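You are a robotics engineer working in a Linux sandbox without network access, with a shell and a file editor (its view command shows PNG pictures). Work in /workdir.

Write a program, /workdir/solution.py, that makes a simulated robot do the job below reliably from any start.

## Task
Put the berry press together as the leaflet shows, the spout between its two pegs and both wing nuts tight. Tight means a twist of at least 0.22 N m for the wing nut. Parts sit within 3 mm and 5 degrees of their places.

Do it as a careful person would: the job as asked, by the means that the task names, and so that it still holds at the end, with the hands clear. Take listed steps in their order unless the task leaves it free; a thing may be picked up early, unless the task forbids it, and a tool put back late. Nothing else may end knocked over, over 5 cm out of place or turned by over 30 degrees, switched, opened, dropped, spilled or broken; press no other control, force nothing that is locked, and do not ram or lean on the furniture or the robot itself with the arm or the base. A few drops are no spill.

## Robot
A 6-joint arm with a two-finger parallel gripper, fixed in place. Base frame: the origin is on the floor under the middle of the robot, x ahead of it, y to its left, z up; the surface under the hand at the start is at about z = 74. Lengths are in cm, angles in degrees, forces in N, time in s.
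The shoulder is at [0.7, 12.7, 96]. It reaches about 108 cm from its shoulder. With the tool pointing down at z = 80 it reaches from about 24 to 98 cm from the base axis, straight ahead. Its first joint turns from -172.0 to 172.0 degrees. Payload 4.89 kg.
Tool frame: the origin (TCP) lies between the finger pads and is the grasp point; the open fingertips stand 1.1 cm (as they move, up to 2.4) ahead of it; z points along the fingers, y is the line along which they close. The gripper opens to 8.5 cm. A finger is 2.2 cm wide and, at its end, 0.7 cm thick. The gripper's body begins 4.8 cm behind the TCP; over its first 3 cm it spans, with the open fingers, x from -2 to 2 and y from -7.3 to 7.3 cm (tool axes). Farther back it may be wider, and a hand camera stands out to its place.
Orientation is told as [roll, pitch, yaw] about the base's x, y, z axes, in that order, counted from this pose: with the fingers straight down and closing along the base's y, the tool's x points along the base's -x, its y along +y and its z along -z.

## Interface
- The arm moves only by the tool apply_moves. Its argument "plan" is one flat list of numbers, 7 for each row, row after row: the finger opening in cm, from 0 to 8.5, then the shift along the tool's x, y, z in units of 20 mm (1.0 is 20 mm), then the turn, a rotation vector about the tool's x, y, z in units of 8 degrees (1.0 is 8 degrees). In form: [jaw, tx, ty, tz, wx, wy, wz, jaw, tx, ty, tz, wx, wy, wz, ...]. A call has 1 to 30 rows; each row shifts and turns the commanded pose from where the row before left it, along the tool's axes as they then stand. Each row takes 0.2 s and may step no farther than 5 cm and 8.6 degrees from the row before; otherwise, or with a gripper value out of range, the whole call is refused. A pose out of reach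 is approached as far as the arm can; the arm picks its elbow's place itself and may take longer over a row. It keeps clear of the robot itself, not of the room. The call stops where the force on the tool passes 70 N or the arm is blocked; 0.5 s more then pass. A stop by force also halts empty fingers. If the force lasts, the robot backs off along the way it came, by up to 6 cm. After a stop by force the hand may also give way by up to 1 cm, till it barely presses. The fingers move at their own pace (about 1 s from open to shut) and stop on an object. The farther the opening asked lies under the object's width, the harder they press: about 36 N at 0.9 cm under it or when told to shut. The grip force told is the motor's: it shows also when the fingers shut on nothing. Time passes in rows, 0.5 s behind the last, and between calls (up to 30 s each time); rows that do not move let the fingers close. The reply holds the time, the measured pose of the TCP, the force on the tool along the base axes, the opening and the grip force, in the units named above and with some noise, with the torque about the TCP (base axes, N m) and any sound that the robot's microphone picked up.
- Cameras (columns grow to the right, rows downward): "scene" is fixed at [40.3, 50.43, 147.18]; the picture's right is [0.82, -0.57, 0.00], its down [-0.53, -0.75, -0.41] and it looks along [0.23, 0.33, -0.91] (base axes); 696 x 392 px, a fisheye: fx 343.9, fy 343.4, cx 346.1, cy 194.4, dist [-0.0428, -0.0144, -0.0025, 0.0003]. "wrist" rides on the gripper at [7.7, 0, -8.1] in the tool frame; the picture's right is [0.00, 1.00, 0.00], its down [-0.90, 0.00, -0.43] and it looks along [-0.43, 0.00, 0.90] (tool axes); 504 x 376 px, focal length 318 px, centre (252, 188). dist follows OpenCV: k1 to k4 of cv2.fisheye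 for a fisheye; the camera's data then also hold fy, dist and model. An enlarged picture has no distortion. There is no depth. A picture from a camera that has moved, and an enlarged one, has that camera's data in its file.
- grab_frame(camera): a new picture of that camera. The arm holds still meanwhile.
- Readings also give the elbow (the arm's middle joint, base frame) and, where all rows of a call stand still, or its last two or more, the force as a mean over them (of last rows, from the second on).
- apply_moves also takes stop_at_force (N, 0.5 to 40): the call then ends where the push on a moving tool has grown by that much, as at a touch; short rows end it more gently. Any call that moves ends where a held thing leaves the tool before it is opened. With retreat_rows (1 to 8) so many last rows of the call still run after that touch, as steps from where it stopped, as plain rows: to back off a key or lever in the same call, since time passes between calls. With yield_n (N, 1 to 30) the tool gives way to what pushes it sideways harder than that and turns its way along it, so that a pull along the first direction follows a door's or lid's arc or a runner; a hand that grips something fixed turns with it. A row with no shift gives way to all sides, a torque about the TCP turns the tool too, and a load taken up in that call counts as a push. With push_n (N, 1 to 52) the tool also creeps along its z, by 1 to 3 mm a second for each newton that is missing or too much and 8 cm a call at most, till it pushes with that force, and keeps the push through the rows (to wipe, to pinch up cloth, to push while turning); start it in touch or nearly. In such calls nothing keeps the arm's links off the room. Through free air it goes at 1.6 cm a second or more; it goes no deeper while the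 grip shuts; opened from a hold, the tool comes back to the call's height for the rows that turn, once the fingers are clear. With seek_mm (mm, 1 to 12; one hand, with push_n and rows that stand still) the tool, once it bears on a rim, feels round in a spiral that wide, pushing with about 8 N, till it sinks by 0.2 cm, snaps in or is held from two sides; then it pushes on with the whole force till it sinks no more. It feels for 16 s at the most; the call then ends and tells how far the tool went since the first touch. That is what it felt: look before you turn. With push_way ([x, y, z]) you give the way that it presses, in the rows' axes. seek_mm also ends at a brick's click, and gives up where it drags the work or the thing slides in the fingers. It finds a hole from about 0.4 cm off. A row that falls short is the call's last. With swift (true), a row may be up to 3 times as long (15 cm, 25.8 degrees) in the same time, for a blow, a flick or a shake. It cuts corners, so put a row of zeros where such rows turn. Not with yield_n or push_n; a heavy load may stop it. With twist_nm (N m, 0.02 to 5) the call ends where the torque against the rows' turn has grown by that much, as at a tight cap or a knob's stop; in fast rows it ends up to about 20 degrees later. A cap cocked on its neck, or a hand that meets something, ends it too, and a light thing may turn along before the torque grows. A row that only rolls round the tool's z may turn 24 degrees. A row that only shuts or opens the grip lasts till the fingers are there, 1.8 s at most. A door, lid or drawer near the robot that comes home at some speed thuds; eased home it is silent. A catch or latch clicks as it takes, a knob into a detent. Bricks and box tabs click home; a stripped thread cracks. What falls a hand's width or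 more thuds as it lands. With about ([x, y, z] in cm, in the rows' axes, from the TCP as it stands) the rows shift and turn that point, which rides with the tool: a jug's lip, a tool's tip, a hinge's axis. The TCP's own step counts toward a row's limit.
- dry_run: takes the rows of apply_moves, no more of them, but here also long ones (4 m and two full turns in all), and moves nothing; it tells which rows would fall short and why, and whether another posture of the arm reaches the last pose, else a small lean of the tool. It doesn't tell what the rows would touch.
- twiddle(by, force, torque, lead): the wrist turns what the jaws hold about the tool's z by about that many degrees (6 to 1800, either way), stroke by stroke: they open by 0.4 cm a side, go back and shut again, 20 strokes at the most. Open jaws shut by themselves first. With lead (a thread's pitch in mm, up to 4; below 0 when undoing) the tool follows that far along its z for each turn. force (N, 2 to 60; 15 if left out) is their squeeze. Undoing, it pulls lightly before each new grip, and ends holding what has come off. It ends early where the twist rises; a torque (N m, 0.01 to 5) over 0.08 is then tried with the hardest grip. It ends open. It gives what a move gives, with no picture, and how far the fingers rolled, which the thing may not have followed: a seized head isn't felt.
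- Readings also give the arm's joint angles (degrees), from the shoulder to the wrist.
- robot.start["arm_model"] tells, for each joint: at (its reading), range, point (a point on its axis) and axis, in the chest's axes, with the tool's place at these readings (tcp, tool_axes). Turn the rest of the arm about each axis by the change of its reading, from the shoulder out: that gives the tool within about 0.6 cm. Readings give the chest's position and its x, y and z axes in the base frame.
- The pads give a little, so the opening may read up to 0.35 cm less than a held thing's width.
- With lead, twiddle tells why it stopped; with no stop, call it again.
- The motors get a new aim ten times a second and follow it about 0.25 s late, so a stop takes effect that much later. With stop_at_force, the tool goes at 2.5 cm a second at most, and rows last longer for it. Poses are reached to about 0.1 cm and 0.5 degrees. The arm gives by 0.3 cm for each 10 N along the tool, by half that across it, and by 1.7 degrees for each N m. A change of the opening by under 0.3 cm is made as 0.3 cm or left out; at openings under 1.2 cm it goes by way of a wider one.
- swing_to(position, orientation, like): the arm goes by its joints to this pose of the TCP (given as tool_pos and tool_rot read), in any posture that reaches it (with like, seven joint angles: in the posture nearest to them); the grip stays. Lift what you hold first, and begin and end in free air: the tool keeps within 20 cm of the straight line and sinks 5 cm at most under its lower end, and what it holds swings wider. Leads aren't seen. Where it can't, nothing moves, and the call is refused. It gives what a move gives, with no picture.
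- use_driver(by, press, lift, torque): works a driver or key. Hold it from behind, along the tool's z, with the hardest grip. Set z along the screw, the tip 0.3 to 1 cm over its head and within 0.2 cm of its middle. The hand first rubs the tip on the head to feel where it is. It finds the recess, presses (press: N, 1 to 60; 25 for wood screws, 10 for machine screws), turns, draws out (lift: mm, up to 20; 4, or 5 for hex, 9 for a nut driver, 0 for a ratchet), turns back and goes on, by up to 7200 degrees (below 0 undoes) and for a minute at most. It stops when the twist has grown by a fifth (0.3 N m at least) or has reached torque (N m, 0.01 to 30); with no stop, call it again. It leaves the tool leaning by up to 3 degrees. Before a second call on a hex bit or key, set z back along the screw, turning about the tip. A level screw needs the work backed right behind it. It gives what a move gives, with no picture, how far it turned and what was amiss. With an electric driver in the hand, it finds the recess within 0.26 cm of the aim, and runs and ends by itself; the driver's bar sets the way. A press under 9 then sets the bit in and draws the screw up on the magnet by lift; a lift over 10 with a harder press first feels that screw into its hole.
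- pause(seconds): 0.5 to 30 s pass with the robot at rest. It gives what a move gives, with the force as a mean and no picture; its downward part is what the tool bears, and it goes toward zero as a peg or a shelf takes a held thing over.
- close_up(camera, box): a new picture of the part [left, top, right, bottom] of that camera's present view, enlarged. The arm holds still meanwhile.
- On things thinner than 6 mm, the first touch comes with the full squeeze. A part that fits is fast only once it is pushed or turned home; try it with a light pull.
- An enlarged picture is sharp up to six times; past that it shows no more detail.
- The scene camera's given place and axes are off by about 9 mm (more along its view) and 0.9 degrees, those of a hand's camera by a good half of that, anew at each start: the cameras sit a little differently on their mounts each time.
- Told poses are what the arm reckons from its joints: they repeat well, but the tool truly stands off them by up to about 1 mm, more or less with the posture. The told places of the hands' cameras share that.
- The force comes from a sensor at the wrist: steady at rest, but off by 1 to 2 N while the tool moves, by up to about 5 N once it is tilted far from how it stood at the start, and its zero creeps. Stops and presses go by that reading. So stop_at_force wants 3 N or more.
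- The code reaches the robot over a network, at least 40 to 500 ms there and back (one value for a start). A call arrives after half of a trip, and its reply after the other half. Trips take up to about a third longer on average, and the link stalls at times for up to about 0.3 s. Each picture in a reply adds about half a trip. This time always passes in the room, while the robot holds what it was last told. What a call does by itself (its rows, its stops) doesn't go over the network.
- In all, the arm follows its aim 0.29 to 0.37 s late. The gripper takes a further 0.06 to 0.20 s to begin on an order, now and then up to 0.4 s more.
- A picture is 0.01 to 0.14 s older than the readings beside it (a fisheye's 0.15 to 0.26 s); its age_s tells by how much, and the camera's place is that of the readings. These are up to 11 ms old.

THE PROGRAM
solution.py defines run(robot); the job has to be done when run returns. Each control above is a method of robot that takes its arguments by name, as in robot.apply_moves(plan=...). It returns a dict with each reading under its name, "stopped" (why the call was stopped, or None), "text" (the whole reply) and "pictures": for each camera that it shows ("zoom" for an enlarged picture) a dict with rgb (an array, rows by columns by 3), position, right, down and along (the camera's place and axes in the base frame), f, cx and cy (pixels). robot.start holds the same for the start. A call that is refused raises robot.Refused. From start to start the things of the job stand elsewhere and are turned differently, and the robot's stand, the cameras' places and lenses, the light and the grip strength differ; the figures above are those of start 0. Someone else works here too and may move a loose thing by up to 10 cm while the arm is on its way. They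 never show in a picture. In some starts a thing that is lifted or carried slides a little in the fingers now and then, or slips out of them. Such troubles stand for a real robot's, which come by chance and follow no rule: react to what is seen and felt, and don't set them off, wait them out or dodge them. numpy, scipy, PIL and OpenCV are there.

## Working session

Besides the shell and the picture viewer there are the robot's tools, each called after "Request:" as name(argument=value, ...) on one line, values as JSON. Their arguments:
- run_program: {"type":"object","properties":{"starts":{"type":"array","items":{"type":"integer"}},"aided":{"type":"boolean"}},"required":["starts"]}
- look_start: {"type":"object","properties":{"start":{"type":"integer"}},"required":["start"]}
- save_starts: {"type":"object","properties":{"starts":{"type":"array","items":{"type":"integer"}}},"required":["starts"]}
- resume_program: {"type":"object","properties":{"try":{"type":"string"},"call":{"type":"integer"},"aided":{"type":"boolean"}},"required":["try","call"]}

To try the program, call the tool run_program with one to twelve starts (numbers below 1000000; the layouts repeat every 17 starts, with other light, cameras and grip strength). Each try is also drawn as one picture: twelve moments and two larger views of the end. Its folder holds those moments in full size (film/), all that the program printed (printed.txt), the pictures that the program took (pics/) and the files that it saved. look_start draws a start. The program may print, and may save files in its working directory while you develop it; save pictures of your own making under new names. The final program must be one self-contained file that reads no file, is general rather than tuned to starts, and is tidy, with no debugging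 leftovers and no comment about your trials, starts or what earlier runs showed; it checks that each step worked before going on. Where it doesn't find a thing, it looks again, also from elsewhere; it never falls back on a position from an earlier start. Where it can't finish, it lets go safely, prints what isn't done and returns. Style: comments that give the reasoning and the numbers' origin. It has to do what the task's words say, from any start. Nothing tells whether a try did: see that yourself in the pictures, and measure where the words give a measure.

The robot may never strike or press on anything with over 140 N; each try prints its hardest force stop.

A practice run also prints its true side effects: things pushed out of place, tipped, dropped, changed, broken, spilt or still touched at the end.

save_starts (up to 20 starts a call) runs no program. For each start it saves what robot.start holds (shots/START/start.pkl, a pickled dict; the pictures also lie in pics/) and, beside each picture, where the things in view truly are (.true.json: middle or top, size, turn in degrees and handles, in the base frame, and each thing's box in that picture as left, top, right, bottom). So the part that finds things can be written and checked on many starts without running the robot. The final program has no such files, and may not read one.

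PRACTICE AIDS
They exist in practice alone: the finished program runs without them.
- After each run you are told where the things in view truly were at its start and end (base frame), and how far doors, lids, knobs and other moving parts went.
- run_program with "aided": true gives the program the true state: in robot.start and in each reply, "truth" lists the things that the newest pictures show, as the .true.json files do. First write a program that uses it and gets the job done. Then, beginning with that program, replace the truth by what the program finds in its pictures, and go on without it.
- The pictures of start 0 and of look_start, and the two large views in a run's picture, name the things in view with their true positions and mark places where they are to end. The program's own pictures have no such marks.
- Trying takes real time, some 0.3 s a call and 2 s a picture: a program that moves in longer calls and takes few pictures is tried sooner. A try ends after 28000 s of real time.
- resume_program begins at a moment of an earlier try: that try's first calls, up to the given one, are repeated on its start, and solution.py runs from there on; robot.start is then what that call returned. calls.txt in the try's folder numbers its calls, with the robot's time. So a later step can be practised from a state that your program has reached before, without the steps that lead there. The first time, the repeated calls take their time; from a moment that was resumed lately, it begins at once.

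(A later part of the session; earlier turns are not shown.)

```bash
cd /workdir && cat src/5_scene.py; sed -n 275,305p src/6_job.py
```

```text
# ---------------------------------------------------------------------------------------------
# Finding the things
# ---------------------------------------------------------------------------------------------

LIKELY = 0.35                                 # colour score; a part gives 0.5 to 0.9
SURE = 0.68                                   # share of edges found; a right fit gives about 0.9
TRACKED, GONE = 0.6, 0.35                     # the same for a thing that should be where it was
UNSEEN = 0.36                                 # what is out of sight is neither found nor gone
MOVED_BY = 13.0                               # someone may move a thing by 10 cm
ROLLS = 40.0                                  # how far a dropped part is looked for in any pose
EVERYWHERE = ([35, 0], 95)                    # a circle round all that the arm can reach


class Scene:
    """What is where, and the ways of looking that keep it known."""

    def __init__(self, arm):
        self.arm, self.things, self.eye = arm, arm.things, Eye(arm)
        self.base = self.holder = None
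        self.press, self.stock = [], []       # the base and what is on it; staves in the holder
        self.seen = []                        # things that had a close look since the last setback
        self.spots = []                       # at and between the parts: surely on the table

    def all_of(self, shape):
        return [thing for thing in self.things if thing.shape is shape]

    def forget(self, part):
        """The part is no longer known to be anywhere."""
        part.handled = True
        for group in (self.press, self.stock, self.seen):
            if part in group:
                group.remove(part)

    def survey(self, offset=0):
        """Pictures of all the table in reach, from two arcs over everything that stands there."""
        arm, views = self.arm, []
        if self.things:
            arm.travel(tool_pose(*(along(self.bearing) * 48)[:2], TABLE + 44, self.bearing))
        else:
            arm.move(at(place(arm.aim) * [1, 1, 0] + UP * (TABLE + 41), arm.aim))
        arm.grip(8.5)                         # the hand is empty, and wide fingers hide least
        bearings = np.arange(-75, 76, 30) * (-1 if self.bearing > 0 else 1) + offset
        for radius, height, lean, arc in ((48, 44, 0, bearings), (66, 42, 18, bearings[::-1])):
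            for angle in arc:
                try:
                    arm.travel(tool_pose(*(along(angle) * radius)[:2], TABLE + height, angle, lean))
                except NoWay:
                    continue                  # the neighbouring pictures overlap this one
                views.append(self.eye.snap())
        return views

    @property
    def bearing(self):
        return bearing(place(self.arm.aim))

    def discover(self):
        """Finds every part roughly, learns how the camera sits, and then finds them better."""
        wanted = [('base', BASE, 1), ('pan', PAN, 1), ('stave holder', HOLDER, 1),
                  ('hoop', HOOP, 1), ('ram', RAM, 1), ('beam', BEAM, 1), ('wing nut', NUT, 2),
                  ('leaflet', LEAFLET, 1)]
        views = []
        for offset in (0, 15):
            views += self.survey(offset)
            found = [(score, Thing(name, shape, pose)) for name, shape, count in wanted
                     for score, pose in self.eye.search(views, PATTERNS[shape], *EVERYWHERE, count)]
            missing = [thing.name for score, thing in found if score < LIKELY]
            if not missing:
                break
        if 'base' in missing or 'stave holder' in missing:
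            raise Setback('not found: ' + ', '.join(missing))
        self.things[:] = [thing for _, thing in found]
        self.base, self.holder = self.all_of(BASE) + self.all_of(HOLDER)
        self.press = [self.base]
        self.stock = [Thing('stave', STAVE, self.holder.pose @ slot) for slot in HOLDER_SLOTS]
        self.things += self.stock
        self.calibrate(views)
        for _, thing in found[1:]:
            near = sorted(views, key=lambda view: norm(place(view.tool) - place(thing.pose)))[:5]
            self.fit_on_table(near, thing, thing.pose, 1.5)
        self.seen = [self.base]
        places = [place(thing.pose) for score, thing in found if score > LIKELY]
        self.spots = [(a + b) / 2 for a, b in combinations(places, 2)]
        self.spots += [place(thing.pose) for score, thing in found
                       if score > LIKELY and thing.shape in (PAN, HOOP, RAM, BEAM)]

    def calibrate(self, survey):
        """Seen from all round, the base tells its own pose and that of the camera on its mount.
        The survey, which has it off the middle of the picture, tells the camera's roll."""
        base, eye, views = self.base, self.eye, []
        for distance, side, lean in ((42, 0, 20), (38, -60, -10), (42, -130, 15), (34, 0, -10),
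                                     (38, 60, 15), (42, 130, -10)):
            self.face([base], distance, side, lean)
            views.append(eye.zoom(base.points(), 2.0))
        eye.fit(views + survey, [base], (1.2, 1.2, 0, 0, 0, 3), None, (0.8, 0.8, 1, 0.8, 0.8, 0.8))
        if eye.fit(views + survey, [base], (0.2, 0.2, 0, 0, 0, 0.5), None, (0.3,) * 6) < 0.42:
            raise Setback('the base does not look as it should')

        def paint_at_pegs(pose):              # the pegs are bare metal, and not placed evenly
            pegs = moved(pose, [[(x, y, PLATE_TOP + z) for x, y in PEGS] for z in (0.4, 0.8, 1.2)])
            return sum(lookup(view.colour('green'), view.project(pegs, eye.mount), 0.5).sum()
                       for view in views)
        base.pose = min((base.pose @ half for half in turns(360, 180)), key=paint_at_pegs)

    def face(self, group, distance=38, side=0, lean=5):
        """Brings the camera to where it sees the things best, near the asked side and lean."""
        points = np.vstack([thing.points() for thing in group])
        middle = (points.min(0) + points.max(0)) / 2
        obstacles, hiding = self.arm.obstacles(), self.arm.obstacles(skip=group)
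        options = []
        for farther, aside, tipped in product((0, 6), (0, 30, -30, 60, -60), (0, 12, -12, 24, 36)):
            pose = viewing_pose(middle, distance + farther, bearing(middle) + side + aside,
                                lean + tipped)
            if self.arm.room(pose, obstacles, 8.5, self.arm.cargo()) > 2:
                hidden = hiding.hide(points[::4] + 0.3 * UP, moved(pose, CAMERA_AT), 0).mean()
                cost = 3 * hidden + farther / 10 + abs(aside) / 60 + abs(tipped) / 40
                options.append((cost, pose))
        for _, pose in sorted(options, key=lambda option: option[0])[:5]:
            try:
                self.arm.travel(pose)
            except NoWay:
                continue
            if self.arm.held is None and self.arm.jaw < 8.5:
                self.arm.grip(8.5)
            return
        raise NoWay(f'the camera finds no place to see the {group[0].name} from')

    def group_of(self, thing):
        if thing is self.holder:
            return [thing] + self.stock
        return self.press if thing is self.base else [thing]

    def fit_on_table(self, views, thing, pose, reach=0.8):
        yaw = np.degrees(1.2 * reach / np.percentile(norm(thing.shape.edges[:, :2]), 80))
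        starts = [pose @ variant for variant in PATTERNS[thing.shape].variants]
        return self.eye.best_fit(views, self.group_of(thing), starts,
                                 (reach, reach, 0, 0, 0, min(yaw, 14)))

    def candidates(self, views, thing, middle, reach):
        """Where the colours hint that the thing stands, best first, but not where its twin is."""
        if thing.shape not in PATTERNS:
            return []
        twins = [other.middle() for other in self.all_of(thing.shape) if other is not thing]
        found = self.eye.search(views, PATTERNS[thing.shape], middle, reach, 2)
        if thing.handled and norm((place(self.base.pose) - thing.middle())[:2]) < ROLLS:
            found += self.eye.search(views, PATTERNS[thing.shape], place(self.base.pose), 12,
                                     floor=TABLE + PLATE_TOP + 0.4)     # on the plate or its pegs
            found.sort(key=lambda result: -result[0])
        likely = LIKELY / 3 if thing is self.base else LIKELY     # the press hides most of it
        poses = [pose for score, pose in found
                 if score > likely and all(norm((twin - place(pose))[:2]) > 2 for twin in twins)]
        if thing in (self.base, self.holder):     # they look the same turned round, but weren't
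            return [pose @ turn(UP * 180 * (pose[:3, 0] @ thing.pose[:3, 0] < 0)) for pose in poses]
        return poses

    def find(self, thing):
        subject = self.holder if thing in self.stock else thing
        if subject not in self.seen:
            self.locate(subject)
            self.seen.append(subject)

    def hints(self, views, thing, middle, reach):
        """Poses that the colours hint at: on its foot, and any way up if it was handled."""
        upright = self.candidates(views, thing, middle, reach)[:1]
        if not thing.handled:
            return upright
        return upright + self.eye.search_freely(views, thing, thing.middle(), min(reach, ROLLS))

    def whereabouts(self, thing):
        """Where to look closely for a thing: about where it was, then by a new survey."""
        last = thing.pose
        if thing.handled:
            yield from self.hints(self.look_round([thing], 42, 30), thing, thing.middle(), 22)[:2]
        yield last
        yield from self.hints(self.survey(15), thing, *EVERYWHERE)[:3]

    def locate(self, thing):
        if thing is self.base and self.track(self.look_round([thing], 38, 3), thing) > TRACKED:
            return
        group, last = self.group_of(thing), thing.pose
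        for pose in self.whereabouts(thing):
            carry(group, pose)
            with suppress(NoWay):
                if (self.locate_fallen(thing) if thing.handled
                        else any(self.locate_upright(thing, side) for side in (0, 60, -60))):
                    return
            carry(group, last)
        thing.handled = thing not in (self.base, self.holder)     # it may have been knocked over
        raise Setback(f'the {thing.name} is not to be found')

    def locate_upright(self, thing, side):
        """Finds a thing that stands on the table near where it is believed to be."""
        group, last = self.group_of(thing), thing.pose
        self.face(group, 38, side)
        for pose in self.candidates([self.eye.snap()], thing, thing.middle(), MOVED_BY):
            outline = []
            for variant in PATTERNS[thing.shape].variants:
                carry(group, pose @ variant)
                outline += [member.points() for member in group]
            if norm((pose - last)[:2, 3]) > 5:
                self.face(group, 38, side)
            if self.fit_on_table([self.eye.zoom(np.vstack(outline))], thing, pose) > SURE:
                return True
        carry(group, last)
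        return False

    def locate_fallen(self, thing):
        """Finds a part in any pose close to where it is believed to be."""
        views, size = self.look_round([thing], 30, 3.5), norm(np.ptp(thing.corners(), axis=0))
        starts = [thing.pose] + self.hints(views, thing, thing.middle(), size / 2 + 2)[:12]
        if thing.shape is STAVE:              # it may have dropped back into a slot
            starts += [self.holder.pose @ slot for slot in HOLDER_SLOTS]
        else:                                 # its turn is told only once the rest fits
            self.fit_freely(views, thing, starts)
            starts = [thing.pose @ variant for variant in PATTERNS[thing.shape].variants]
        found = self.fit_freely(views, thing, starts) > SURE
        if thing.shape in (STAVE, BEAM) and tilt_of(thing.pose) > 90:
            thing.pose = thing.pose @ end_over_end(thing.shape)
        return found

    def fit_freely(self, views, thing, starts):
        """Fits all of a pose from each start, letting the edges stray by about 0.5 cm. Only such
        poses count in which the thing rests on something, and is not inside another one."""
        sizes = thing.shape.edges[:, :3].var(0)
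        spread = (0.4, 0.4, 0.4, *np.minimum(np.degrees(0.4 / np.sqrt(sizes.sum() - sizes)), 12))
        bearers = self.arm.obstacles([thing])
        massive = self.arm.obstacles([thing, self.holder] + self.all_of(PAN))     # these have slots
        overlap = 0.25 if thing.shape is STAVE else 1.25     # a rod may pass through the others
        results = []
        for thing.pose in starts:
            frame = at(thing.middle(), thing.pose)
            support = self.eye.best_fit(views, [thing], [thing.pose], spread, frame)
            rests = thing.distance(bearers) < 0.6
            inside = massive.distance(thing.middle()[None])[0] < -overlap
            results.append((support if rests and not inside else 0.0, thing.pose))
        support, thing.pose = max(results, key=lambda result: result[0])
        if thing.corners()[:, 2].min() < TABLE + 0.25:
            thing.pose = thing.on_table(thing.pose)
        return support

    def look_round(self, parts, distance, margin):
        """Views of the parts from two sides and from straight above."""
        views = []
        for side, lean in ((-50, 15), (50, 15), (0, -13)):
            self.face(parts, distance, side, lean)
            views.append(self.eye.zoom(np.vstack([part.points() for part in parts]), margin))
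        return views

    def track(self, views, bearer):
        """Fits the base or the pan anew, or else the whole press, and moves all of the press
        with it: it may have been pushed, and each posture of the arm errs in its own way.
        Gives the share of the edges that were found."""
        before, best, spread = bearer.pose, 0.0, (0.45, 0.45, 0.15, 0, 0, 1.5)
        press = sorted(self.press, key=lambda thing: thing is not bearer)
        for group in ([bearer], press):
            best = max(best, self.eye.best_fit(views, group, [before], spread))
            after = bearer.pose
            carry(group, before)
            if best > TRACKED:
                carry(press, after)
                break
        return best

    def fit_held(self, views):
        """Fits the held part. Mostly it has only slid down between the pads, if at all; that it
        has swivelled or slid sideways is believed only where that fits much better."""
        arm, thing = self.arm, self.arm.held
        starts = [shift(-UP * slid) @ arm.pose @ arm.hold for slid in np.arange(0, 2.5, 0.6)]
        pads, needed = flat(*moved(arm.pose, UP), bearing(arm.pose[:3, 1]) + 90), 0.5
        for spread in ((0.1, 0.35, 0.45, 3, 3, 1.5), (0.6, 0.35, 0.5, 3, 9, 1.5)):
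            support = self.eye.best_fit(views, [thing], starts, spread, pads)
            if support > needed:
                arm.hold, needed = inv(arm.pose) @ thing.pose, support + 0.13
        thing.pose = arm.pose @ arm.hold

    def inspect(self, parts, distance=30):
        """Looks at parts on the press; gives the views."""
        views = self.look_round(parts, distance, 3.0)
        if self.track(views, self.base) < GONE:
            raise Setback('the press is not where it was')
        return views

    def measure(self, views, part, starts=()):
        """Fits a part on the press; tells whether it is there. A stave can only lean."""
        before = part.pose
        if part.shape is STAVE:
            spread, frame = (0.15, 0.1, 0.05, 5, 1, 1), part.pose
        else:
            spread, frame = (0.5, 0.5, 0.5, 3, 3, 3), shift(part.middle())
        if self.eye.best_fit(views, [part], [before, *starts], spread, frame) > 0.5:
            return True
        part.pose = before
        return False
            poses = sum(islice(filter(None, free), 3), [])
            yield Seat(Thing('table', Shape(), np.eye(4)), poses, 1.5, 6, 1.5)

    def make_handy(self, part, seat):
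        """Sets a part that has fallen over or lies awkwardly where it can be taken with ease."""
        lying = part.pose
        for spots in self.free_spots(part):
            if tilt_of(lying) < FALLEN:       # only spots from which it gets to its seat will do
                scores = []
                for part.pose in spots.poses:
                    choice = self.choose(part, seat, GRIPS[part.shape])
                    scores.append(choice.score if choice else -np.inf)
                part.pose = lying
                spots.poses = [pose for pose, score in zip(spots.poses, scores)
                               if score > max(scores) - 1]
            if choice := self.choose(part, spots, GRIPS[part.shape] + rescue_grips(part)):
                self.take(part, choice.grip)
                return self.put(spots, choice.index)
        raise Setback(f'there is no way to hold the {part.name}')

    def park(self):
        """Puts the held part on a free spot, or failing that on whatever is under it."""
        arm, part = self.arm, self.arm.held
        for spots in self.free_spots(part):
            if choice := self.choose(part, spots, [self.grip]):
                with suppress(NoWay):
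                    return self.put(spots, choice.index)
        arm.touch(shift(-UP * 0.5) @ part.on_table(part.pose) @ inv(arm.hold), 6)
        self.release()

    def withdraw(self):
```

```bash
cd /workdir && cat src/4_eye.py
```

```text
# ---------------------------------------------------------------------------------------------
# Seeing
# ---------------------------------------------------------------------------------------------

def ramp(values, low, high):
    return np.clip((values - low) / (high - low), 0, 1)


def lookup(image, pixels, outside=0.0):
    pixels = pixels.astype(np.float32)
    return cv2.remap(image, pixels[..., 0], pixels[..., 1], cv2.INTER_LINEAR,
                     borderValue=outside)


class View:
    """A picture of the wrist camera, with the told poses of camera and tool."""

    def __init__(self, picture, tool, opening):
        self.image = picture['rgb'].astype(np.float32)
        self.size = np.array(self.image.shape[1::-1])
        self.focal, self.centre = picture['f'], np.array([picture['cx'], picture['cy']]) - 0.5
        u, _, vt = np.linalg.svd(np.c_[picture['right'], picture['down'], picture['along']])
        self.told = shift(picture['position'])
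        self.told[:3, :3] = u @ vt
        self.tool = tool
        self.fingers = Thing('fingers', finger_solids(opening), tool)
        self.colours = None

    def project(self, points, mount):
        local = moved(inv(self.told @ mount), points)
        return local[..., :2] / np.maximum(local[..., 2:], 0.1) * self.focal + self.centre

    def colour(self, name):
        """How much each pixel looks like a material, judged against the grey of the table.

        In the logs of red/green and green/blue, the paint lies near (-0.4, 0.3), the wood near
        (0.35, 0.35), brass near (0.4, 1.0), the pan's rim near (-0.1, -0.5), and the red wall,
        which must count as none of them, near (0.7, 0.15).
        """
        if self.colours is None:
            logs = np.log(cv2.GaussianBlur(self.image, (0, 0), 0.7) + 8)
            a, b, light = logs[..., 0] - logs[..., 1], logs[..., 1] - logs[..., 2], logs[..., 1]
            grey = (np.abs(a) < 0.2) & (np.abs(b) < 0.2) & (light > 4)
            if grey.mean() > 0.2:
                a, b = a - np.median(a[grey]), b - np.median(b[grey])
            self.colours = {
                'green': ramp(b - a, 0.25, 0.5) * ramp(-a, 0.08, 0.2),
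                'wood': (ramp(a + b, 0.25, 0.45) * ramp(b - 0.35 * a, 0, 0.08)
                         * ramp(a, 0.05, 0.15) * ramp(b, 0.9, 0.7)),
                'yellowish': ramp(b - 1.05 * a, -0.02, 0.02),     # the holder, but not the staves
                'brass': ramp(b, 0.45, 0.8),
                'blue': ramp(-b, 0.1, 0.35),
                'white': ramp(light, 4.6, 5.55) * ramp(np.hypot(a, b), 0.3, 0.1)}
        return self.colours[name]

    def cover(self, things, mount):
        """For each pixel, the top of the highest of the things' solids that it shows, or 0."""
        cover = np.zeros(self.image.shape[:2], np.float32)
        solids = [moved(thing.pose, corners) for thing in things for corners in thing.shape.corners]
        for corners in sorted(solids, key=lambda corners: corners[:, 2].max()):
            pixels = np.round(self.project(corners, mount)).astype(np.int32)
            cv2.fillConvexPoly(cover, cv2.convexHull(pixels), corners[:, 2].max())
        return cover


class Outline:
    """Where a view shows a thing's colour, apart from what the other known things explain."""

    def __init__(self, view, thing, things, mount):
        self.view, self.mount, colour = view, mount, COLOURS[thing.shape]
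        others = [other for other in things + [view.fingers] if other is not thing]
        holder = [other for other in others if other.shape is HOLDER and thing.shape is STAVE]
        alike = [other for other in others
                 if COLOURS.get(other.shape, colour) == colour and other not in holder]
        brush = np.ones((2 * int(view.focal / 120) + 1,) * 2, np.uint8)     # half a degree each way
        self.cover, alike, holder = (cv2.dilate(view.cover(group, mount), brush)
                                     for group in (others, alike, holder))
        self.cover[alike > 0] = 10 * TABLE
        shown = view.colour(colour) * (alike == 0) * (1 - (holder > 0) * view.colour('yellowish'))
        bare = np.uint8(cv2.blur(shown, (3, 3)) < 0.4)
        self.away = cv2.distanceTransform(bare, cv2.DIST_L2, 3).clip(0, 1e3) / view.focal

    def votes(self, clouds, slack):
        """For clouds of points: 1 where a point lies on the colour, down to -1 where it lies
        more than slack off, and 0 where it can't be seen; and how large each cloud looks."""
        pixels = self.view.project(clouds, self.mount)
        sight = moved(inv(self.view.told), clouds)
        depth = norm(sight)
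        votes = 2 / (1 + (lookup(self.away, pixels) * depth / slack) ** 2) - 1
        votes *= clouds[..., 2] > lookup(self.cover, pixels, 10 * TABLE) - 0.2
        u, v, _ = (unit(sight) - unit(sight).mean(1, keepdims=True)).T * depth.mean(1)
        return votes, np.sqrt(np.abs(u.var(0) * v.var(0) - (u * v).mean(0) ** 2))


class Eye:
    def __init__(self, arm):
        self.arm, self.things = arm, arm.things
        self.mount = np.eye(4)                # from the camera's told pose to its true one
        self.random = np.random.default_rng(0)
        self.wide = None

    def snap(self):
        self.wide = self.view_of(self.arm.robot.grab_frame(camera='wrist'), 'wrist')
        return self.wide

    def zoom(self, points, margin=1.0):
        """A picture of the points, enlarged as far as they allow."""
        wide = self.wide                      # any earlier picture tells how the camera sits
        points = moved(wide.tool @ inv(self.arm.pose), points)
        pixels = wide.project(points, self.mount)
        pad = margin * wide.focal / np.median(norm(points - place(wide.told)))
        low, high = (np.clip(p, 0, wide.size) for p in (pixels.min(0) - pad, pixels.max(0) + pad))
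        share = max(((high - low) / wide.size).max(), 1 / 6)     # sharp up to six times
        if share > 0.85:
            return self.snap()
        corner = np.clip((low + high - share * wide.size) / 2, 0, (1 - share) * wide.size)
        box = [int(v) for v in (*corner, *(corner + share * wide.size))]
        return self.view_of(self.arm.robot.close_up(camera='wrist', box=box), 'zoom')

    def view_of(self, reply, name):
        return View(reply['pictures'][name], self.arm.pose, self.arm.gap)

    # ----- rough places, by colour

    def search(self, views, pattern, middle, reach, count=1, floor=TABLE):
        """The best places for a pattern on the table within reach of the middle.

        Each layer of the pattern is compared with a level cut through the room at its height,
        as the views show it on average. So what lies higher or lower than the part, such as
        a table's legs, is smeared and scores badly. Gives pairs of a score and a pose.
        """
        size = max(np.abs(points).max() for _, _, points, _ in pattern.layers)
        cell = max(0.35, size / 32)
        half, ticks = int(size * 1.42 / cell) + 1, np.arange(-reach - size, reach + size, cell)
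        x, y = np.meshgrid(middle[0] + ticks, middle[1] + ticks)
        masks = [np.float32(view.cover([view.fingers], self.mount) == 0) for view in views]
        cuts = {}
        for colour, height in {layer[:2] for layer in pattern.layers}:
            grid, total, seen = np.dstack([x, y, 0 * x + floor + height]), 0, 0
            for view, mask in zip(views, masks):
                pixels = view.project(grid, self.mount)
                total = total + lookup(view.colour(colour) * mask, pixels)
                seen = seen + lookup(mask, pixels)
            cuts[colour, height] = (total + 0.03) / (seen + 0.1)    # unseen counts as 0.3
        scores = []
        for yaw in pattern.yaws:
            kernels = {key: np.zeros((2 * half + 1,) * 2, np.float32) for key in cuts}
            for colour, height, points, weight in pattern.layers:
                cells = np.round(points @ turn(UP * yaw)[:2, :2].T / cell).astype(int) + half
                np.add.at(kernels[colour, height], tuple(cells.T[::-1]), weight / len(points))
            scores.append(sum(cv2.filter2D(cuts[key], -1, kernels[key]) for key in cuts))
        best, yaws = np.max(scores, 0), np.argmax(scores, 0)
        best[(np.hypot(x - middle[0], y - middle[1]) > reach) | (np.hypot(x, y) > 125)] = -1
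        found = []
        for _ in range(count):
            k = np.unravel_index(best.argmax(), best.shape)
            found.append((best[k], flat(x[k], y[k], floor, pattern.yaws[yaws[k]])))
            best[np.hypot(x - x[k], y - y[k]) < size] = -1
        return found

    def search_freely(self, views, thing, middle, reach):
        """Poses, best first, in which the thing fills most of its colour in all the views.

        Many poses begin at points on which the views agree, and each climbs by random steps.
        """
        outlines = [Outline(view, thing, self.things, self.mount) for view in views]
        others, random, count = self.arm.obstacles([thing]), self.random, 160
        ticks, seeds = np.arange(-reach, reach, min(1.2, reach / 16)), []
        x, y = np.meshgrid(middle[0] + ticks, middle[1] + ticks)
        for height in np.arange(0.5, ROD_TOP, 0.9):
            grid = np.dstack([x, y, 0 * x + TABLE + height])
            votes = sum(outline.votes(grid, 0.7)[0] for outline in outlines).ravel()
            seeds += [(votes[k] - 0.03 * height, *grid.reshape(-1, 3)[k])
                      for k in np.argsort(-votes)[:count]]
        seeds = np.array(sorted(seeds, reverse=True))[:, 1:]
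        room = others.distance(seeds)         # it rests on something, so some of it is near that
        seeds = seeds[(room > 0) & (room < 4)][:count]
        if len(seeds) < count:
            return []

        body = filling(thing.shape, random)
        centre = body.mean(0)
        body = body - centre
        levers = np.sqrt(body.var(0).sum() - body.var(0))

        def rate(axes, centres, slack):
            clouds = body @ axes.swapaxes(1, 2) + centres[:, None]
            lift = UP * np.maximum(TABLE - clouds[..., 2].min(1), 0)[:, None]
            marks = [outline.votes(clouds + lift[:, None], slack) for outline in outlines]
            return sum(votes.mean(1) * size for votes, size in marks), centres + lift

        axes = Rotation.random(count, random).as_matrix()
        axes[::3] = Rotation.from_rotvec(np.outer(random.uniform(0, 7, count), UP)).as_matrix()[::3]
        centres = seeds - (axes @ body[random.integers(len(body), size=count), :, None])[..., 0]
        for slack in levers.max() * np.geomspace(0.3, 0.02, 40):
            steps = random.normal(size=(count, 12, 6)) * np.geomspace(0.1, 3, 12)[:, None] * slack
            steps[:, 0] = 0
            turned = Rotation.from_rotvec(steps[..., 3:].reshape(-1, 3) / levers).as_matrix()
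            axes = np.repeat(axes, 12, 0) @ turned
            scores, centres = rate(axes, (centres[:, None] + steps[..., :3]).reshape(-1, 3), slack)
            best = scores.reshape(count, 12).argmax(1) + 12 * np.arange(count)
            axes, centres, scores = axes[best], centres[best], scores[best]

        found = []
        for k in np.argsort(-scores):
            guess = Thing(thing.name, thing.shape, shift(centres[k] - axes[k] @ centre))
            guess.pose[:3, :3] = axes[k]
            if (scores[k] > max(0, 0.6 * scores.max()) and -1 < guess.distance(others) < 1.5
                    and all(norm(guess.corners()[:, None] - other.corners()).min(1).max() > 0.8
                            for other in found)):
                found.append(guess)
        return [guess.pose for guess in found]

    def showing(self, views, thing):
        """The share of the thing's surface in sight that has its colour, in the worst view."""
        points, shares = moved(thing.pose, filling(thing.shape, self.random, 200)), [1.0]
        others = [solid for other in self.things if other is not thing for solid in other.planes()]
        for view in views:
            eye, pixels = place(view.told @ self.mount), view.project(points[None], self.mount)
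            marks = lookup(view.colour(COLOURS[thing.shape]), pixels, -1.0)[0]
            marks = marks[(marks >= 0) & ~Solids(others + view.fingers.planes()).hide(points, eye, 0)]
            if len(marks) > 20:
                shares.append(np.mean(marks > 0.2))
        return min(shares)

    # ----- exact poses, by edges

    def edge_marks(self, view, thing, others, reach):
        """Looks across each edge point of the thing that is in sight, for steps in the picture.

        Gives the points, the directions looked along, and for each point the distances (cm)
        and the clearness (0 to 1) of the four best steps, and how exact such a distance is.
        """
        eye, edges = place(view.told @ self.mount), thing.shape.edges
        sharp = moved(thing.pose, edges[:, :3])
        way, face1, face2 = (edges[:, k:k + 3] @ thing.pose[:3, :3].T for k in (3, 6, 9))
        sight, faces = unit(eye - sharp), face1 + face2
        across = unit(np.cross(way, sight))
        across[(across * faces).sum(1) < 0] *= -1
        front1, front2, rod = (face1 * sight).sum(1), (face2 * sight).sum(1), norm(faces) < 0.1
        crease = (edges[:, 13] > 0) & (front1 > 0) & (front2 > 0)
        points = sharp + edges[:, 12:13] * (np.where(crease[:, None], unit(faces), across) - faces)
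        shown = rod | crease | (front1 * front2 < 0)
        pixels = view.project(points, self.mount)
        shown &= ((pixels > 5) & (pixels < view.size - 6)).all(1)
        shown &= np.abs((way * sight).sum(1)) < 0.98
        shown &= ~Solids(thing.planes()).hide(np.where(rod[:, None], points, sharp), eye, 0.03)
        shown &= ~Solids(others + view.fingers.planes()).hide(points + 0.3 * sight, eye, -0.05)
        points, across, way, pixels = points[shown], across[shown], way[shown], pixels[shown]
        if len(points) == 0:
            return points, across, np.zeros((0, 4)), np.zeros((0, 4)), np.zeros((0, 1))

        tangent = unit(view.project(points + 0.01 * way, self.mount) - pixels)
        normal = tangent[:, ::-1] * [-1, 1]
        scale = ((view.project(points + 0.01 * across, self.mount) - pixels) * normal).sum(1) * 100
        steps = np.arange(-(n := int(2 * reach * np.median(np.abs(scale))) + 8), n + 1) / 2
        lines = pixels[:, None] + steps[:, None] * normal[:, None]
        profile = np.mean([lookup(view.image, lines + k * tangent[:, None], (np.nan,) * 3)
                           for k in (-2, -1, 0, 1, 2)], 0)
        slope = np.nan_to_num(norm(gaussian_filter1d(profile, 1.6, axis=1, order=1)))
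        peaks = np.where(slope >= maximum_filter1d(slope, 5, axis=1), slope, 0)
        peaks[:, [0, 1, -2, -1]] = 0
        rows, best = np.arange(len(points))[:, None], np.argsort(-peaks, 1)[:, :4]
        best = np.clip(best, 1, len(steps) - 2)
        left, top, right = (slope[rows, best + k] for k in (-1, 0, 1))
        offsets = steps[best] + 0.25 * (left - right) / np.minimum(left - 2 * top + right, -1e-6)
        contrast = peaks[rows, best] / (np.nan_to_num(profile.mean(2))[rows, best] + 40)
        scale = scale[:, None]
        return (points, across, offsets / scale, ramp(contrast, 0.008, 0.04),
                np.hypot(0.03, 0.45 / scale))

    def fit(self, views, group, spread, frame=None, mount_spread=(0,) * 6):
        """Moves a group of things as one till their edges lie on those in the views.

        spread tells how far off the pose may be, in shifts along and turns about the axes of
        frame (level ones at the first thing's foot if left out); with mount_spread the camera's
        mount is fitted too. Gives the share of the edges in sight that were found.
        """
        frame = shift(place(group[0].pose)) if frame is None else frame
        spread = np.r_[spread, mount_spread] * np.tile(np.repeat([1, np.pi / 180], 3), 2)
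        others = [[solid for other in self.things if other is not thing for solid in other.planes()]
                  for thing in group]
        local = moved(inv(frame), group[0].points())
        levers = np.sqrt(norm(local)[:, None] ** 2 - local ** 2).max(0)
        reach = max(spread[:3]) + max(levers * spread[3:6])
        reach += max(spread[6:9]) + 40 * max(spread[9:])     # the camera is about 40 cm away
        total = np.zeros(12)                  # in units of the spread
        for stage, window in enumerate((reach, min(reach, 0.25), 0.12)):
            found = []
            for view, (thing, hiding) in product(views, zip(group, others)):
                points, across, *marks = self.edge_marks(view, thing, hiding, window)
                camera = view.told @ self.mount
                slopes = [sign * v @ axes[:3, :3] for sign, axes in ((1, frame), (-1, camera))
                          for v in (across, np.cross(points - place(axes), across))]
                found.append([np.hstack(slopes) * spread, *marks])
            found = [np.vstack(column) for column in zip(*found)]
            if len(found[0]) < 12:
                return UNSEEN
            change, agree = self.best_change(*found, total, window, stage == 0)
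            total += change
            change = change * spread
            step = frame @ shift(change[:3]) @ turn(np.degrees(change[3:6])) @ inv(frame)
            carry(group, step @ group[0].pose)
            self.mount = self.mount @ shift(change[6:9]) @ turn(np.degrees(change[9:]))
        return agree.mean()

    def best_fit(self, views, group, starts, spread, frame=None):
        """Fits from several poses of the first thing, and the best result once more, closely.

        A highlight beside an edge can pass for it, so staying near the first pose gets a bonus.
        """
        carry(group, starts[0])
        results = [(self.fit(views, group, np.array(spread) / 3, frame) + 0.05, group[0].pose)]
        for start in starts:
            carry(group, start)
            results.append((self.fit(views, group, spread, frame), group[0].pose))
        carry(group, max(results, key=lambda result: result[0])[1])
        return self.fit(views, group, np.array(spread) / 3, frame)

    def best_change(self, slopes, offsets, clear, exact, total, window, widely):
        """The change that puts most points on a clear step: the best of many guesses, each
        improved by least squares with ever less patience for points that lie off."""
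        def match(changes, width):
            misses = offsets - (changes @ slopes.T)[..., None]
            return misses, clear * np.exp(-0.5 * (misses / width) ** 2)

        guesses = np.zeros((1, 12))
        if widely:
            tried = self.random.uniform(-1, 1, (2000, 12))
            scores = np.concatenate([match(part, np.hypot(window / 8, exact))[1].max(2).sum(1)
                                     for part in np.split(tried, 20)])
            guesses = np.vstack([guesses, tried[np.argsort(-scores)[:11]]])
        for slack in window / 4 * 0.65 ** np.arange(10):
            width = np.hypot(slack, exact)
            misses, weights = match(guesses, width)
            nearest = weights.argmax(2)[..., None]
            misses, weights = (np.take_along_axis(v, nearest, 2)[..., 0] for v in (misses, weights))
            weighted = slopes.T * weights[:, None] / (3 * width.T) ** 2   # neighbours err alike
            pull = weighted @ misses[..., None] - 4 * (total + guesses)[..., None]
            guesses = guesses + np.linalg.solve(weighted @ slopes + 4 * np.eye(12), pull)[..., 0]
        agree = match(guesses, 1.5 * exact)[1].max(2)
        best = agree.sum(1).argmax()
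        return guesses[best], agree[best]


def filling(shape, random, count=70):
    """Points all over the coloured part of a shape; of the pan, that is only its rim."""
    if shape is PAN:
        return np.array([along(360 * k / count) * 8.03 + UP * 2.8 for k in range(count)])
    corners = np.vstack(shape.corners)
    points = random.uniform(corners.min(0), corners.max(0), (20000, 3))
    depth = -Solids(shape.solids).distance(points)
    points, spread = points[(depth > 0) & (depth < 0.2)], [0]
    nearest = np.full(len(points), np.inf)
    while len(spread) < count:
        nearest = np.minimum(nearest, norm(points - points[spread[-1]]))
        spread.append(nearest.argmax())
    return points[spread]


COLOURS = {BASE: 'green', HOOP: 'green', PAN: 'blue', NUT: 'brass',
           STAVE: 'wood', HOLDER: 'wood', RAM: 'wood', BEAM: 'wood'}


class Pattern:
    """Where a part shows its colour (positive weights) and where not, at some heights.

    The search tries the yaws. Colour leaves some doubt, so the edges are then fitted from
    each of the variants, which are poses of the part in the pattern's frame.
    """

    def __init__(self, yaws, variants, *layers):
        self.yaws, self.variants = list(yaws), variants
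        self.layers = [(colour, height, np.array(points), weight)
                       for colour, height, points, weight in layers]


def turns(period=360, step=360):
    return [turn(UP * yaw) for yaw in range(0, period, step)]


def ring(*radii):
    return [along(a)[:2] * r for r in radii for a in np.arange(0, 360, 20 / max(r, 1))]


def patch(half_x, half_y, x=0.0, y=0.0):
    return list(product(x + np.linspace(-half_x, half_x, int(4 * half_x) + 2),
                        y + np.linspace(-half_y, half_y, int(4 * half_y) + 2)))


def border(half_x, half_y):
    return [(x, y) for x, y in patch(half_x, half_y) if min(half_x - abs(x), half_y - abs(y)) < 0.6]


PATTERNS = {
    BASE: Pattern(range(0, 180, 4), turns(), ('green', 1.6, patch(12.2, 9.2), 0.5),
                  ('green', 1.6, border(12.2, 9.2), 0.5), ('green', 1.6, border(14, 11), -1)),
    PAN: Pattern([0], turns(360, 15),             # the rim is thin, so it shows faintly
                 ('blue', 2.85, ring(8.03), 4), ('blue', 2.85, ring(6.8, 9.2), -4)),
    HOOP: Pattern([0], turns(45, 9), ('green', 1.5, ring(5.8, 6.3), 1),
                  ('green', 1.5, ring(2, 4), -0.5), ('green', 1.5, ring(8), -0.5)),
    RAM: Pattern([0], turns(), ('wood', 1.0, ring(2, 3.5, 4.5), 0.6),
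                 ('wood', 1.0, ring(6, 6.5), -1), ('wood', 6.0, ring(0.5, 1.2), 0.2),
                 ('wood', 11.0, ring(0.5, 1.2), 0.2)),
    BEAM: Pattern(range(0, 180, 3), [shift(EX * x) for x in (0, -2.4, -1.2, 1.2, 2.4)],
                  ('wood', 1.1, patch(12.2, 1.6), 1), ('wood', 1.1, border(13.8, 3.2), -1)),
    NUT: Pattern(range(0, 180, 12), turns(180, 20), ('brass', 0.8, ring(0.8), 0.75),
                 ('brass', 1.6, patch(0.4, 0, 1.7) + patch(0.4, 0, -1.7), 0.5),
                 ('brass', 0.8, ring(3.5), -1.25)),
    HOLDER: Pattern(range(0, 180, 4), turns(), ('wood', 0.8, patch(9.2, 5.7), 0.5),
                    ('wood', 0.8, border(9.2, 5.7), 0.5), ('wood', 0.8, border(10.8, 7.3), -1)),
    LEAFLET: Pattern(range(0, 360, 4), turns(),   # a white card with three dark drawings
                     *(('white', 4.6, patch(2.5, 0.5, x, 2.3), 0.2) for x in (-18, 0, 18)),
                     ('white', 4.6, patch(2.5, 0.5, -10, 2.3) + patch(3, 0.5, 10, 2.3), -0.6),
                     ('white', 4.6, patch(0.6, 0.5, -23, 2.3) + patch(0.6, 0.5, 23, 2.3), -0.2),
                     ('white', 19, patch(0.6, 0.3, -19.8, 9.6) + patch(0.6, 0.3, 19.8, 9.6), 0.4),
                     ('white', 19, [(-15.3, 9.6), (-23, 9.6), (23, 9.6)], -0.3)),
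}
```

```bash
cd /workdir && cat src/3_arm.py; cat runs/076_start34/printed.txt; ls runs/076_start34/pics | tail -12
```

```text
# ---------------------------------------------------------------------------------------------
# The arm
# ---------------------------------------------------------------------------------------------

CAMERA_AT = np.array([7.7, 0.0, -8.1])        # in the tool frame, from the robot's description
CAMERA_WAY = unit(np.array([-0.43, 0.0, 0.90]))
ROLL_LIMIT = 171.0                            # the last joint ends at 175 degrees
PADS_GIVE = 0.35                              # the opening may read this much under a part's width
MARGINS = (3.0, 1.5)                          # room kept round everything on the way: wish, need


def fingertip(opening):
    """How far the fingertips stand ahead of the TCP; found by touching the table."""
    return np.interp(opening, [0, 2.6, 5, 7, 8.5], [2.46, 2.42, 2.14, 1.66, 1.13])


def hand_balls(opening):
    """Fingers, links, body and camera as rows of x, y, z and radius in the tool frame."""
    half, tip = opening / 2, fingertip(opening)
    side = [(x, half + 0.35, tip - 0.35, 0.35) for x in (-0.8, 0, 0.8)]
    side += [(x, half + 0.7, tip - back, 0.7) for x in (-0.5, 0.5) for back in (1.2, 2.3, 3.4)]
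    side += [(0, half + 1.3, tip - 5.0, 1.5), (0, 2.9 + 0.5 * half, -4.6, 1.9),
             (0, 4.3 + 0.25 * half, -7.0, 2.1)]
    middle = [(0, 0, -7, 2.4), (0, 0, -10.5, 4.3), (0, 0, -14, 4.3), (0, 0, -17.5, 4.5),
              (-4, 0, -12, 2.5), (5.5, 0, -12, 2.2)]
    side += [(x, 0.75, z, 1.15) for x, z in ((7.35, -8.5), (8.7, -9.1), (8, -9.8), (9.35, -10.5))]
    return np.array(side + [(x, -y, z, r) for x, y, z, r in side] + middle)


def finger_solids(opening):
    """What the fingers hide from the camera, a little enlarged."""
    half, tip = opening / 2, fingertip(opening)
    shape = Shape()
    for s in (1, -1):
        shape.solid(rectangle(1.3, 0.9, 0, s * (half + 0.75)), tip - 4, tip + 0.2)
        shape.solid(rectangle(2.1, 4.0, 0, s * (half + 3.85)), -7.5, tip - 3.3)
    return shape


class Linkage:
    """Closed-form inverse kinematics of the six joints, with lengths from robot.start."""

    def __init__(self, start):
        model = start['arm_model']
        points = np.array(model['point']) + start['chest position']
        across = np.array(model['axis'][1])
        self.root = points[0]
        self.upper_side, self.fore_side, self.wrist_side = (points[[1, 3, 5]] - self.root) @ across
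        self.upper = norm(np.cross(points[3] - points[1], across))
        self.fore = norm(np.cross(points[4] - points[3], across))
        self.wrist = abs((points[6] - points[5]) @ model['axis'][5])
        self.hand = (model['tcp'] - np.array(model['point'][5])) @ model['axis'][6]

    def heading(self, pose):
        """The first joint's angle for a pose of the tool."""
        out = place(pose) - self.hand * pose[:3, 2] - self.root
        return bearing(out) - np.degrees(np.arcsin(min(1, self.wrist_side / norm(out[:2]))))

    def solve(self, pose):
        """The last joint's angle, the spare reach and balls round the links; None out of reach."""
        wrist = place(pose) - self.hand * pose[:3, 2]
        ahead = along(self.heading(pose))
        left = np.cross(UP, ahead)
        spoke = unit(np.cross(pose[:3, 2], left))
        roll = np.degrees(np.arctan2(pose[:3, 1] @ spoke, -pose[:3, 0] @ spoke))
        end = wrist - self.wrist * spoke - self.root
        x, z = end @ ahead, end[2]
        span = np.hypot(x, z)
        spare = self.upper + self.fore - span
        if spare < 0.5 or x < 10:
            return None
        if abs(pose[:3, 2] @ left) > 0.93:    # pointing sideways, the wrist flips or is at its end
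            return None
        rise = np.arctan2(z, x) + np.arccos((self.upper ** 2 + span ** 2 - self.fore ** 2)
                                            / (2 * self.upper * span))
        if rise > np.radians(112):            # leaning back further, the elbow meets the body
            return None
        elbow = self.root + self.upper * (np.cos(rise) * ahead + np.sin(rise) * UP)
        fore_end = self.root + x * ahead + z * UP
        links = [(self.root + self.upper_side * left, elbow + self.upper_side * left, 8),
                 (elbow + self.fore_side * left, fore_end + self.fore_side * left, 10),
                 (fore_end, fore_end + self.wrist_side * left, 3),
                 (fore_end + self.wrist_side * left, wrist, 3)]
        centres = np.vstack([np.linspace(a, b, count) for a, b, count in links])
        return roll, spare, np.c_[centres, np.full(len(centres), 6.8)]    # the links' thickness


class Arm:
    """Moves the tool. Rows are steps from the commanded pose, so that pose is tracked here."""

    def __init__(self, robot, things):
        self.robot, self.things = robot, things
        self.linkage = Linkage(robot.start)
        self.reading = robot.start
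        self.aim = self.pose
        self.jaw = 8.5
        self.held, self.hold, self.width = None, None, 0.0    # hold: its pose in the tool frame

    @property
    def pose(self):
        roll, pitch, yaw = self.reading['tool_rot']
        return flat(*self.reading['tool_pos'], yaw) @ turn(EY * pitch) @ turn(EX * roll) @ DOWN

    @property
    def gap(self):
        return self.reading['finger_gap']

    @property
    def roll(self):
        return self.reading['joint angles'][-1]

    def note(self, reading):
        """Takes in a reply, and notices when the held thing has turned or gone."""
        self.reading = reading
        if self.held is None:
            return
        self.held.pose = self.pose @ self.hold
        if self.gap < self.width - PADS_GIVE - 0.1 or 'left the tool' in (reading['stopped'] or ''):
            self.reading = self.robot.pause(seconds=1.0)     # the time the fingers need to shut
            self.aim, self.width = self.pose, self.gap
            if self.gap > 0.25:
                raise Setback(f'the {self.held.name} turned in the fingers')
            lost, self.held = self.held, None
            lost.pose = lost.on_table(lost.pose)
            raise Setback(f'the {lost.name} slipped out of the fingers')

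    # ----- plain moves

    def line(self, start, goal, step, angle, ease=False):
        """Poses along a straight line, turning the way that the last joint allows."""
        def split(pose):
            lean, middle = lean_of(-pose[:3, 2]), self.linkage.heading(pose)
            yaw = middle + wrap(yaw_of(turn(-lean) @ pose @ DOWN) - middle)
            return np.r_[place(pose), lean, yaw]

        a, b = split(start), split(goal)
        size = max(norm(b[:3] - a[:3]) / step, norm(b[3:] - a[3:]) / angle, 1e-3)
        count = int(np.ceil(1.6 * size + 1 if ease else size))
        shares = np.arange(1, count + 1) / count
        if ease:                              # the arm lags its aim: stop at corners, not cut them
            shares = (1 - np.cos(np.pi * shares)) / 2
        return [shift(c[:3]) @ turn(c[3:6]) @ turn(UP * c[6]) @ DOWN
                for c in a + np.outer(shares, b - a)]

    def rows(self, path):
        steps = [inv(a) @ b for a, b in zip([self.aim] + path, path)]
        return [float(v) for s in steps for v in (self.jaw, *place(s) / 2, *rotvec(s) / 8)]

    def follow(self, path, **stops):
        """Runs a path; tells whether one of the stops that were asked for ended it."""
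        for first in range(0, len(path), 30):
            part = path[first:first + 30]
            reading = self.robot.apply_moves(plan=self.rows(part), **stops)
            self.aim = part[-1]
            self.note(reading)
            if reading['stopped'] or 'out of reach' in reading['text']:
                self.aim = self.pose
                if stops and 'asked' in (reading['stopped'] or ''):
                    return True
                raise Setback(f"the arm stopped short ({reading['stopped'] or 'out of reach'})")
        return False

    def move(self, goal, step=4.4):
        self.follow(self.line(self.aim, goal, step, 7.8, ease=True))

    def rise(self, height, step=2.0):
        self.move(shift(UP * height) @ self.aim, step)

    def settle(self, goal, within=0.05):
        """Moves to the goal and takes out what the joints' friction leaves of the way."""
        if not np.allclose(goal, self.aim):
            self.move(goal, 2.0)
        for _ in range(3):
            miss = place(goal) - place(self.pose)
            twist = rotvec(goal @ inv(self.pose))
            if norm(miss) < within and norm(twist) < 5 * within:
                break
            self.follow([at(place(self.aim) + miss, turn(twist) @ self.aim)])
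            self.aim = goal

    def touch(self, goal, force, step=0.3):
        """Goes slowly towards the goal; tells whether it met something on the way.

        The force reading can jump as the tool starts, so a stop far from the goal is tried again.
        """
        for _ in range(2):
            met = self.follow(self.line(self.aim, goal, step, 2.0), stop_at_force=force)
            if not met or norm(place(goal) - place(self.pose)) < 0.9:
                break
        return met

    def twist(self, angle, pitch, step, **stops):
        """Rolls about the tool's axis, clockwise from above, and follows a thread down."""
        shares = np.linspace(0, angle, int(np.ceil(abs(angle) / step)) + 1)[1:]
        return self.follow([self.aim @ flat(0, 0, pitch * a / 360, a) for a in shares], **stops)

    def rest(self):
        """A reading whose forces are means, taken after they have settled."""
        self.note(self.robot.pause(seconds=1.5))
        return self.reading

    def grip(self, opening):
        self.jaw = opening
        self.follow([self.aim])

    def let_go(self, opening):
        self.held = None
        self.grip(opening)

    # ----- moves that keep clear of the things

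    def obstacles(self, skip=(), floor=TABLE):
        table = np.array([[0, 0, 1, -floor]])
        return Solids([table] + [solid for thing in self.things for solid in thing.planes()
                                 if thing is not self.held and thing not in skip])

    def room(self, pose, obstacles, opening, cargo=None):
        """The least distance of arm, hand and cargo from the obstacles; -inf out of reach."""
        solved = self.linkage.solve(pose)
        if solved is None or abs(solved[0]) > ROLL_LIMIT:
            return -np.inf
        hand = hand_balls(opening)
        if cargo is not None:
            hand = np.vstack([hand, cargo])
        balls = np.vstack([solved[2], np.c_[moved(pose, hand[:, :3]), hand[:, 3]]])
        if (balls[:, 2] - balls[:, 3]).min() < TABLE - 0.1:
            return -np.inf
        return (obstacles.distance(balls[:, :3]) - balls[:, 3]).min()

    def ease(self, pose):
        """0 to 1: how far a pose is from the end of the reach (6 cm) and of the roll (25 deg)."""
        roll, spare, _ = self.linkage.solve(pose)
        return min(1, spare / 6, (ROLL_LIMIT - abs(roll)) / 25)

    def cargo(self):
        if self.held is None:
            return None
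        points = moved(self.hold, self.held.shape.edges[::2, :3])
        return np.c_[points, np.full(len(points), 0.1)]

    def routes(self, goal):
        """Lists of corners from here to the goal, shortest first: straight, or up and over."""
        def above(pose, height, back):
            inward = -unit(place(pose) * [1, 1, 0])
            return at(np.r_[place(pose)[:2], max(height, pose[2, 3])] + inward * back, pose)

        found = [[goal]]
        heights = np.arange(min(self.aim[2, 3], goal[2, 3]), TABLE + 48, 3.0)
        for height, back1, back2 in product(heights, (0, 7, 16, -7), (0, 7, 16, -7)):
            up, down = above(self.aim, height, back1), above(goal, height, back2)
            if self.linkage.solve(up) is None or self.linkage.solve(down) is None:
                continue
            found.append([up, down, goal])
            if back1 == back2 or 0 in (back1, back2):
                halfway = self.line(up, down, 1e3, 1e3, ease=True)[0]
                for radius in (46, 60):       # round the front of the press, or clear of the body
                    way = along((bearing(place(up)) + bearing(place(down))) / 2) * radius
                    found.append([up, at(way + UP * halfway[2, 3], halfway), down, goal])

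        def length(corners):
            points = np.array([place(pose) for pose in [self.aim] + corners])
            return norm(np.diff(points, axis=0)).sum() + 3 * len(corners)
        return sorted(found, key=length)

    def travel(self, goal, step=4.4):
        """Goes to the goal by the shortest of the routes that is clear of all known things."""
        obstacles, cargo = self.obstacles(), self.cargo()
        opening = max(self.gap, self.jaw)
        near_start, near_goal = (self.room(end, obstacles, opening, cargo) - 0.15
                                 for end in (self.aim, goal))
        if not np.isfinite(near_goal):
            raise NoWay('a pose is out of reach')
        known = {}

        def funnel(pose, end, room):          # a tight place is left and entered steeply
            aside = norm((pose - end)[:2, 3]) + 0.15 * norm(rotvec(pose @ inv(end)))
            return room + 0.4 * aside

        def clear(a, b, margin):
            key = (a.tobytes(), b.tobytes(), margin)
            if key not in known:
                poses = self.line(a, b, 1.5, 6.0)
                known[key] = all(self.room(pose, obstacles, opening, cargo)
                                 >= min(funnel(pose, a, near_start) if a is self.aim else margin,
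                                        funnel(pose, b, near_goal) if b is goal else margin, margin)
                                 for pose in poses[::5] + poses)
            return known[key]

        def paths():
            for margin, corners in product(MARGINS, self.routes(goal)):
                legs = [(a, b) for a, b in zip([self.aim] + corners, corners)
                        if not np.allclose(a, b, atol=1e-3)]
                if all(clear(a, b, margin) for a, b in legs):
                    yield [pose for a, b in legs for pose in self.line(a, b, step, 7.8, ease=True)]

        for path in islice(paths(), 80):      # only the robot knows where its own body is
            sparse = path[::-(len(path) // 30 + 1)][::-1]
            if not path or 'fall short' not in self.robot.dry_run(plan=self.rows(sparse))['text']:
                self.follow(path)
                return
        raise NoWay('there is no clear way for the arm')


def viewing_pose(target, distance, yaw, lean=0.0):
    """The tool pose that has the target in the middle of the part of the picture that the
    fingers leave free, which lies 12 degrees over the camera's axis."""
    pose = tool_pose(0, 0, 0, yaw, lean)
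    way = moved(pose @ turn(EY * 12), CAMERA_WAY)
    return at(target - way * distance - moved(pose, CAMERA_AT), pose)


The press is together and both wing nuts are tight.
803_zoom.json
803_zoom.png
806_zoom.json
806_zoom.png
809_zoom.json
809_zoom.png
908_zoom.json
908_zoom.png
911_zoom.json
911_zoom.png
914_zoom.json
914_zoom.png
```

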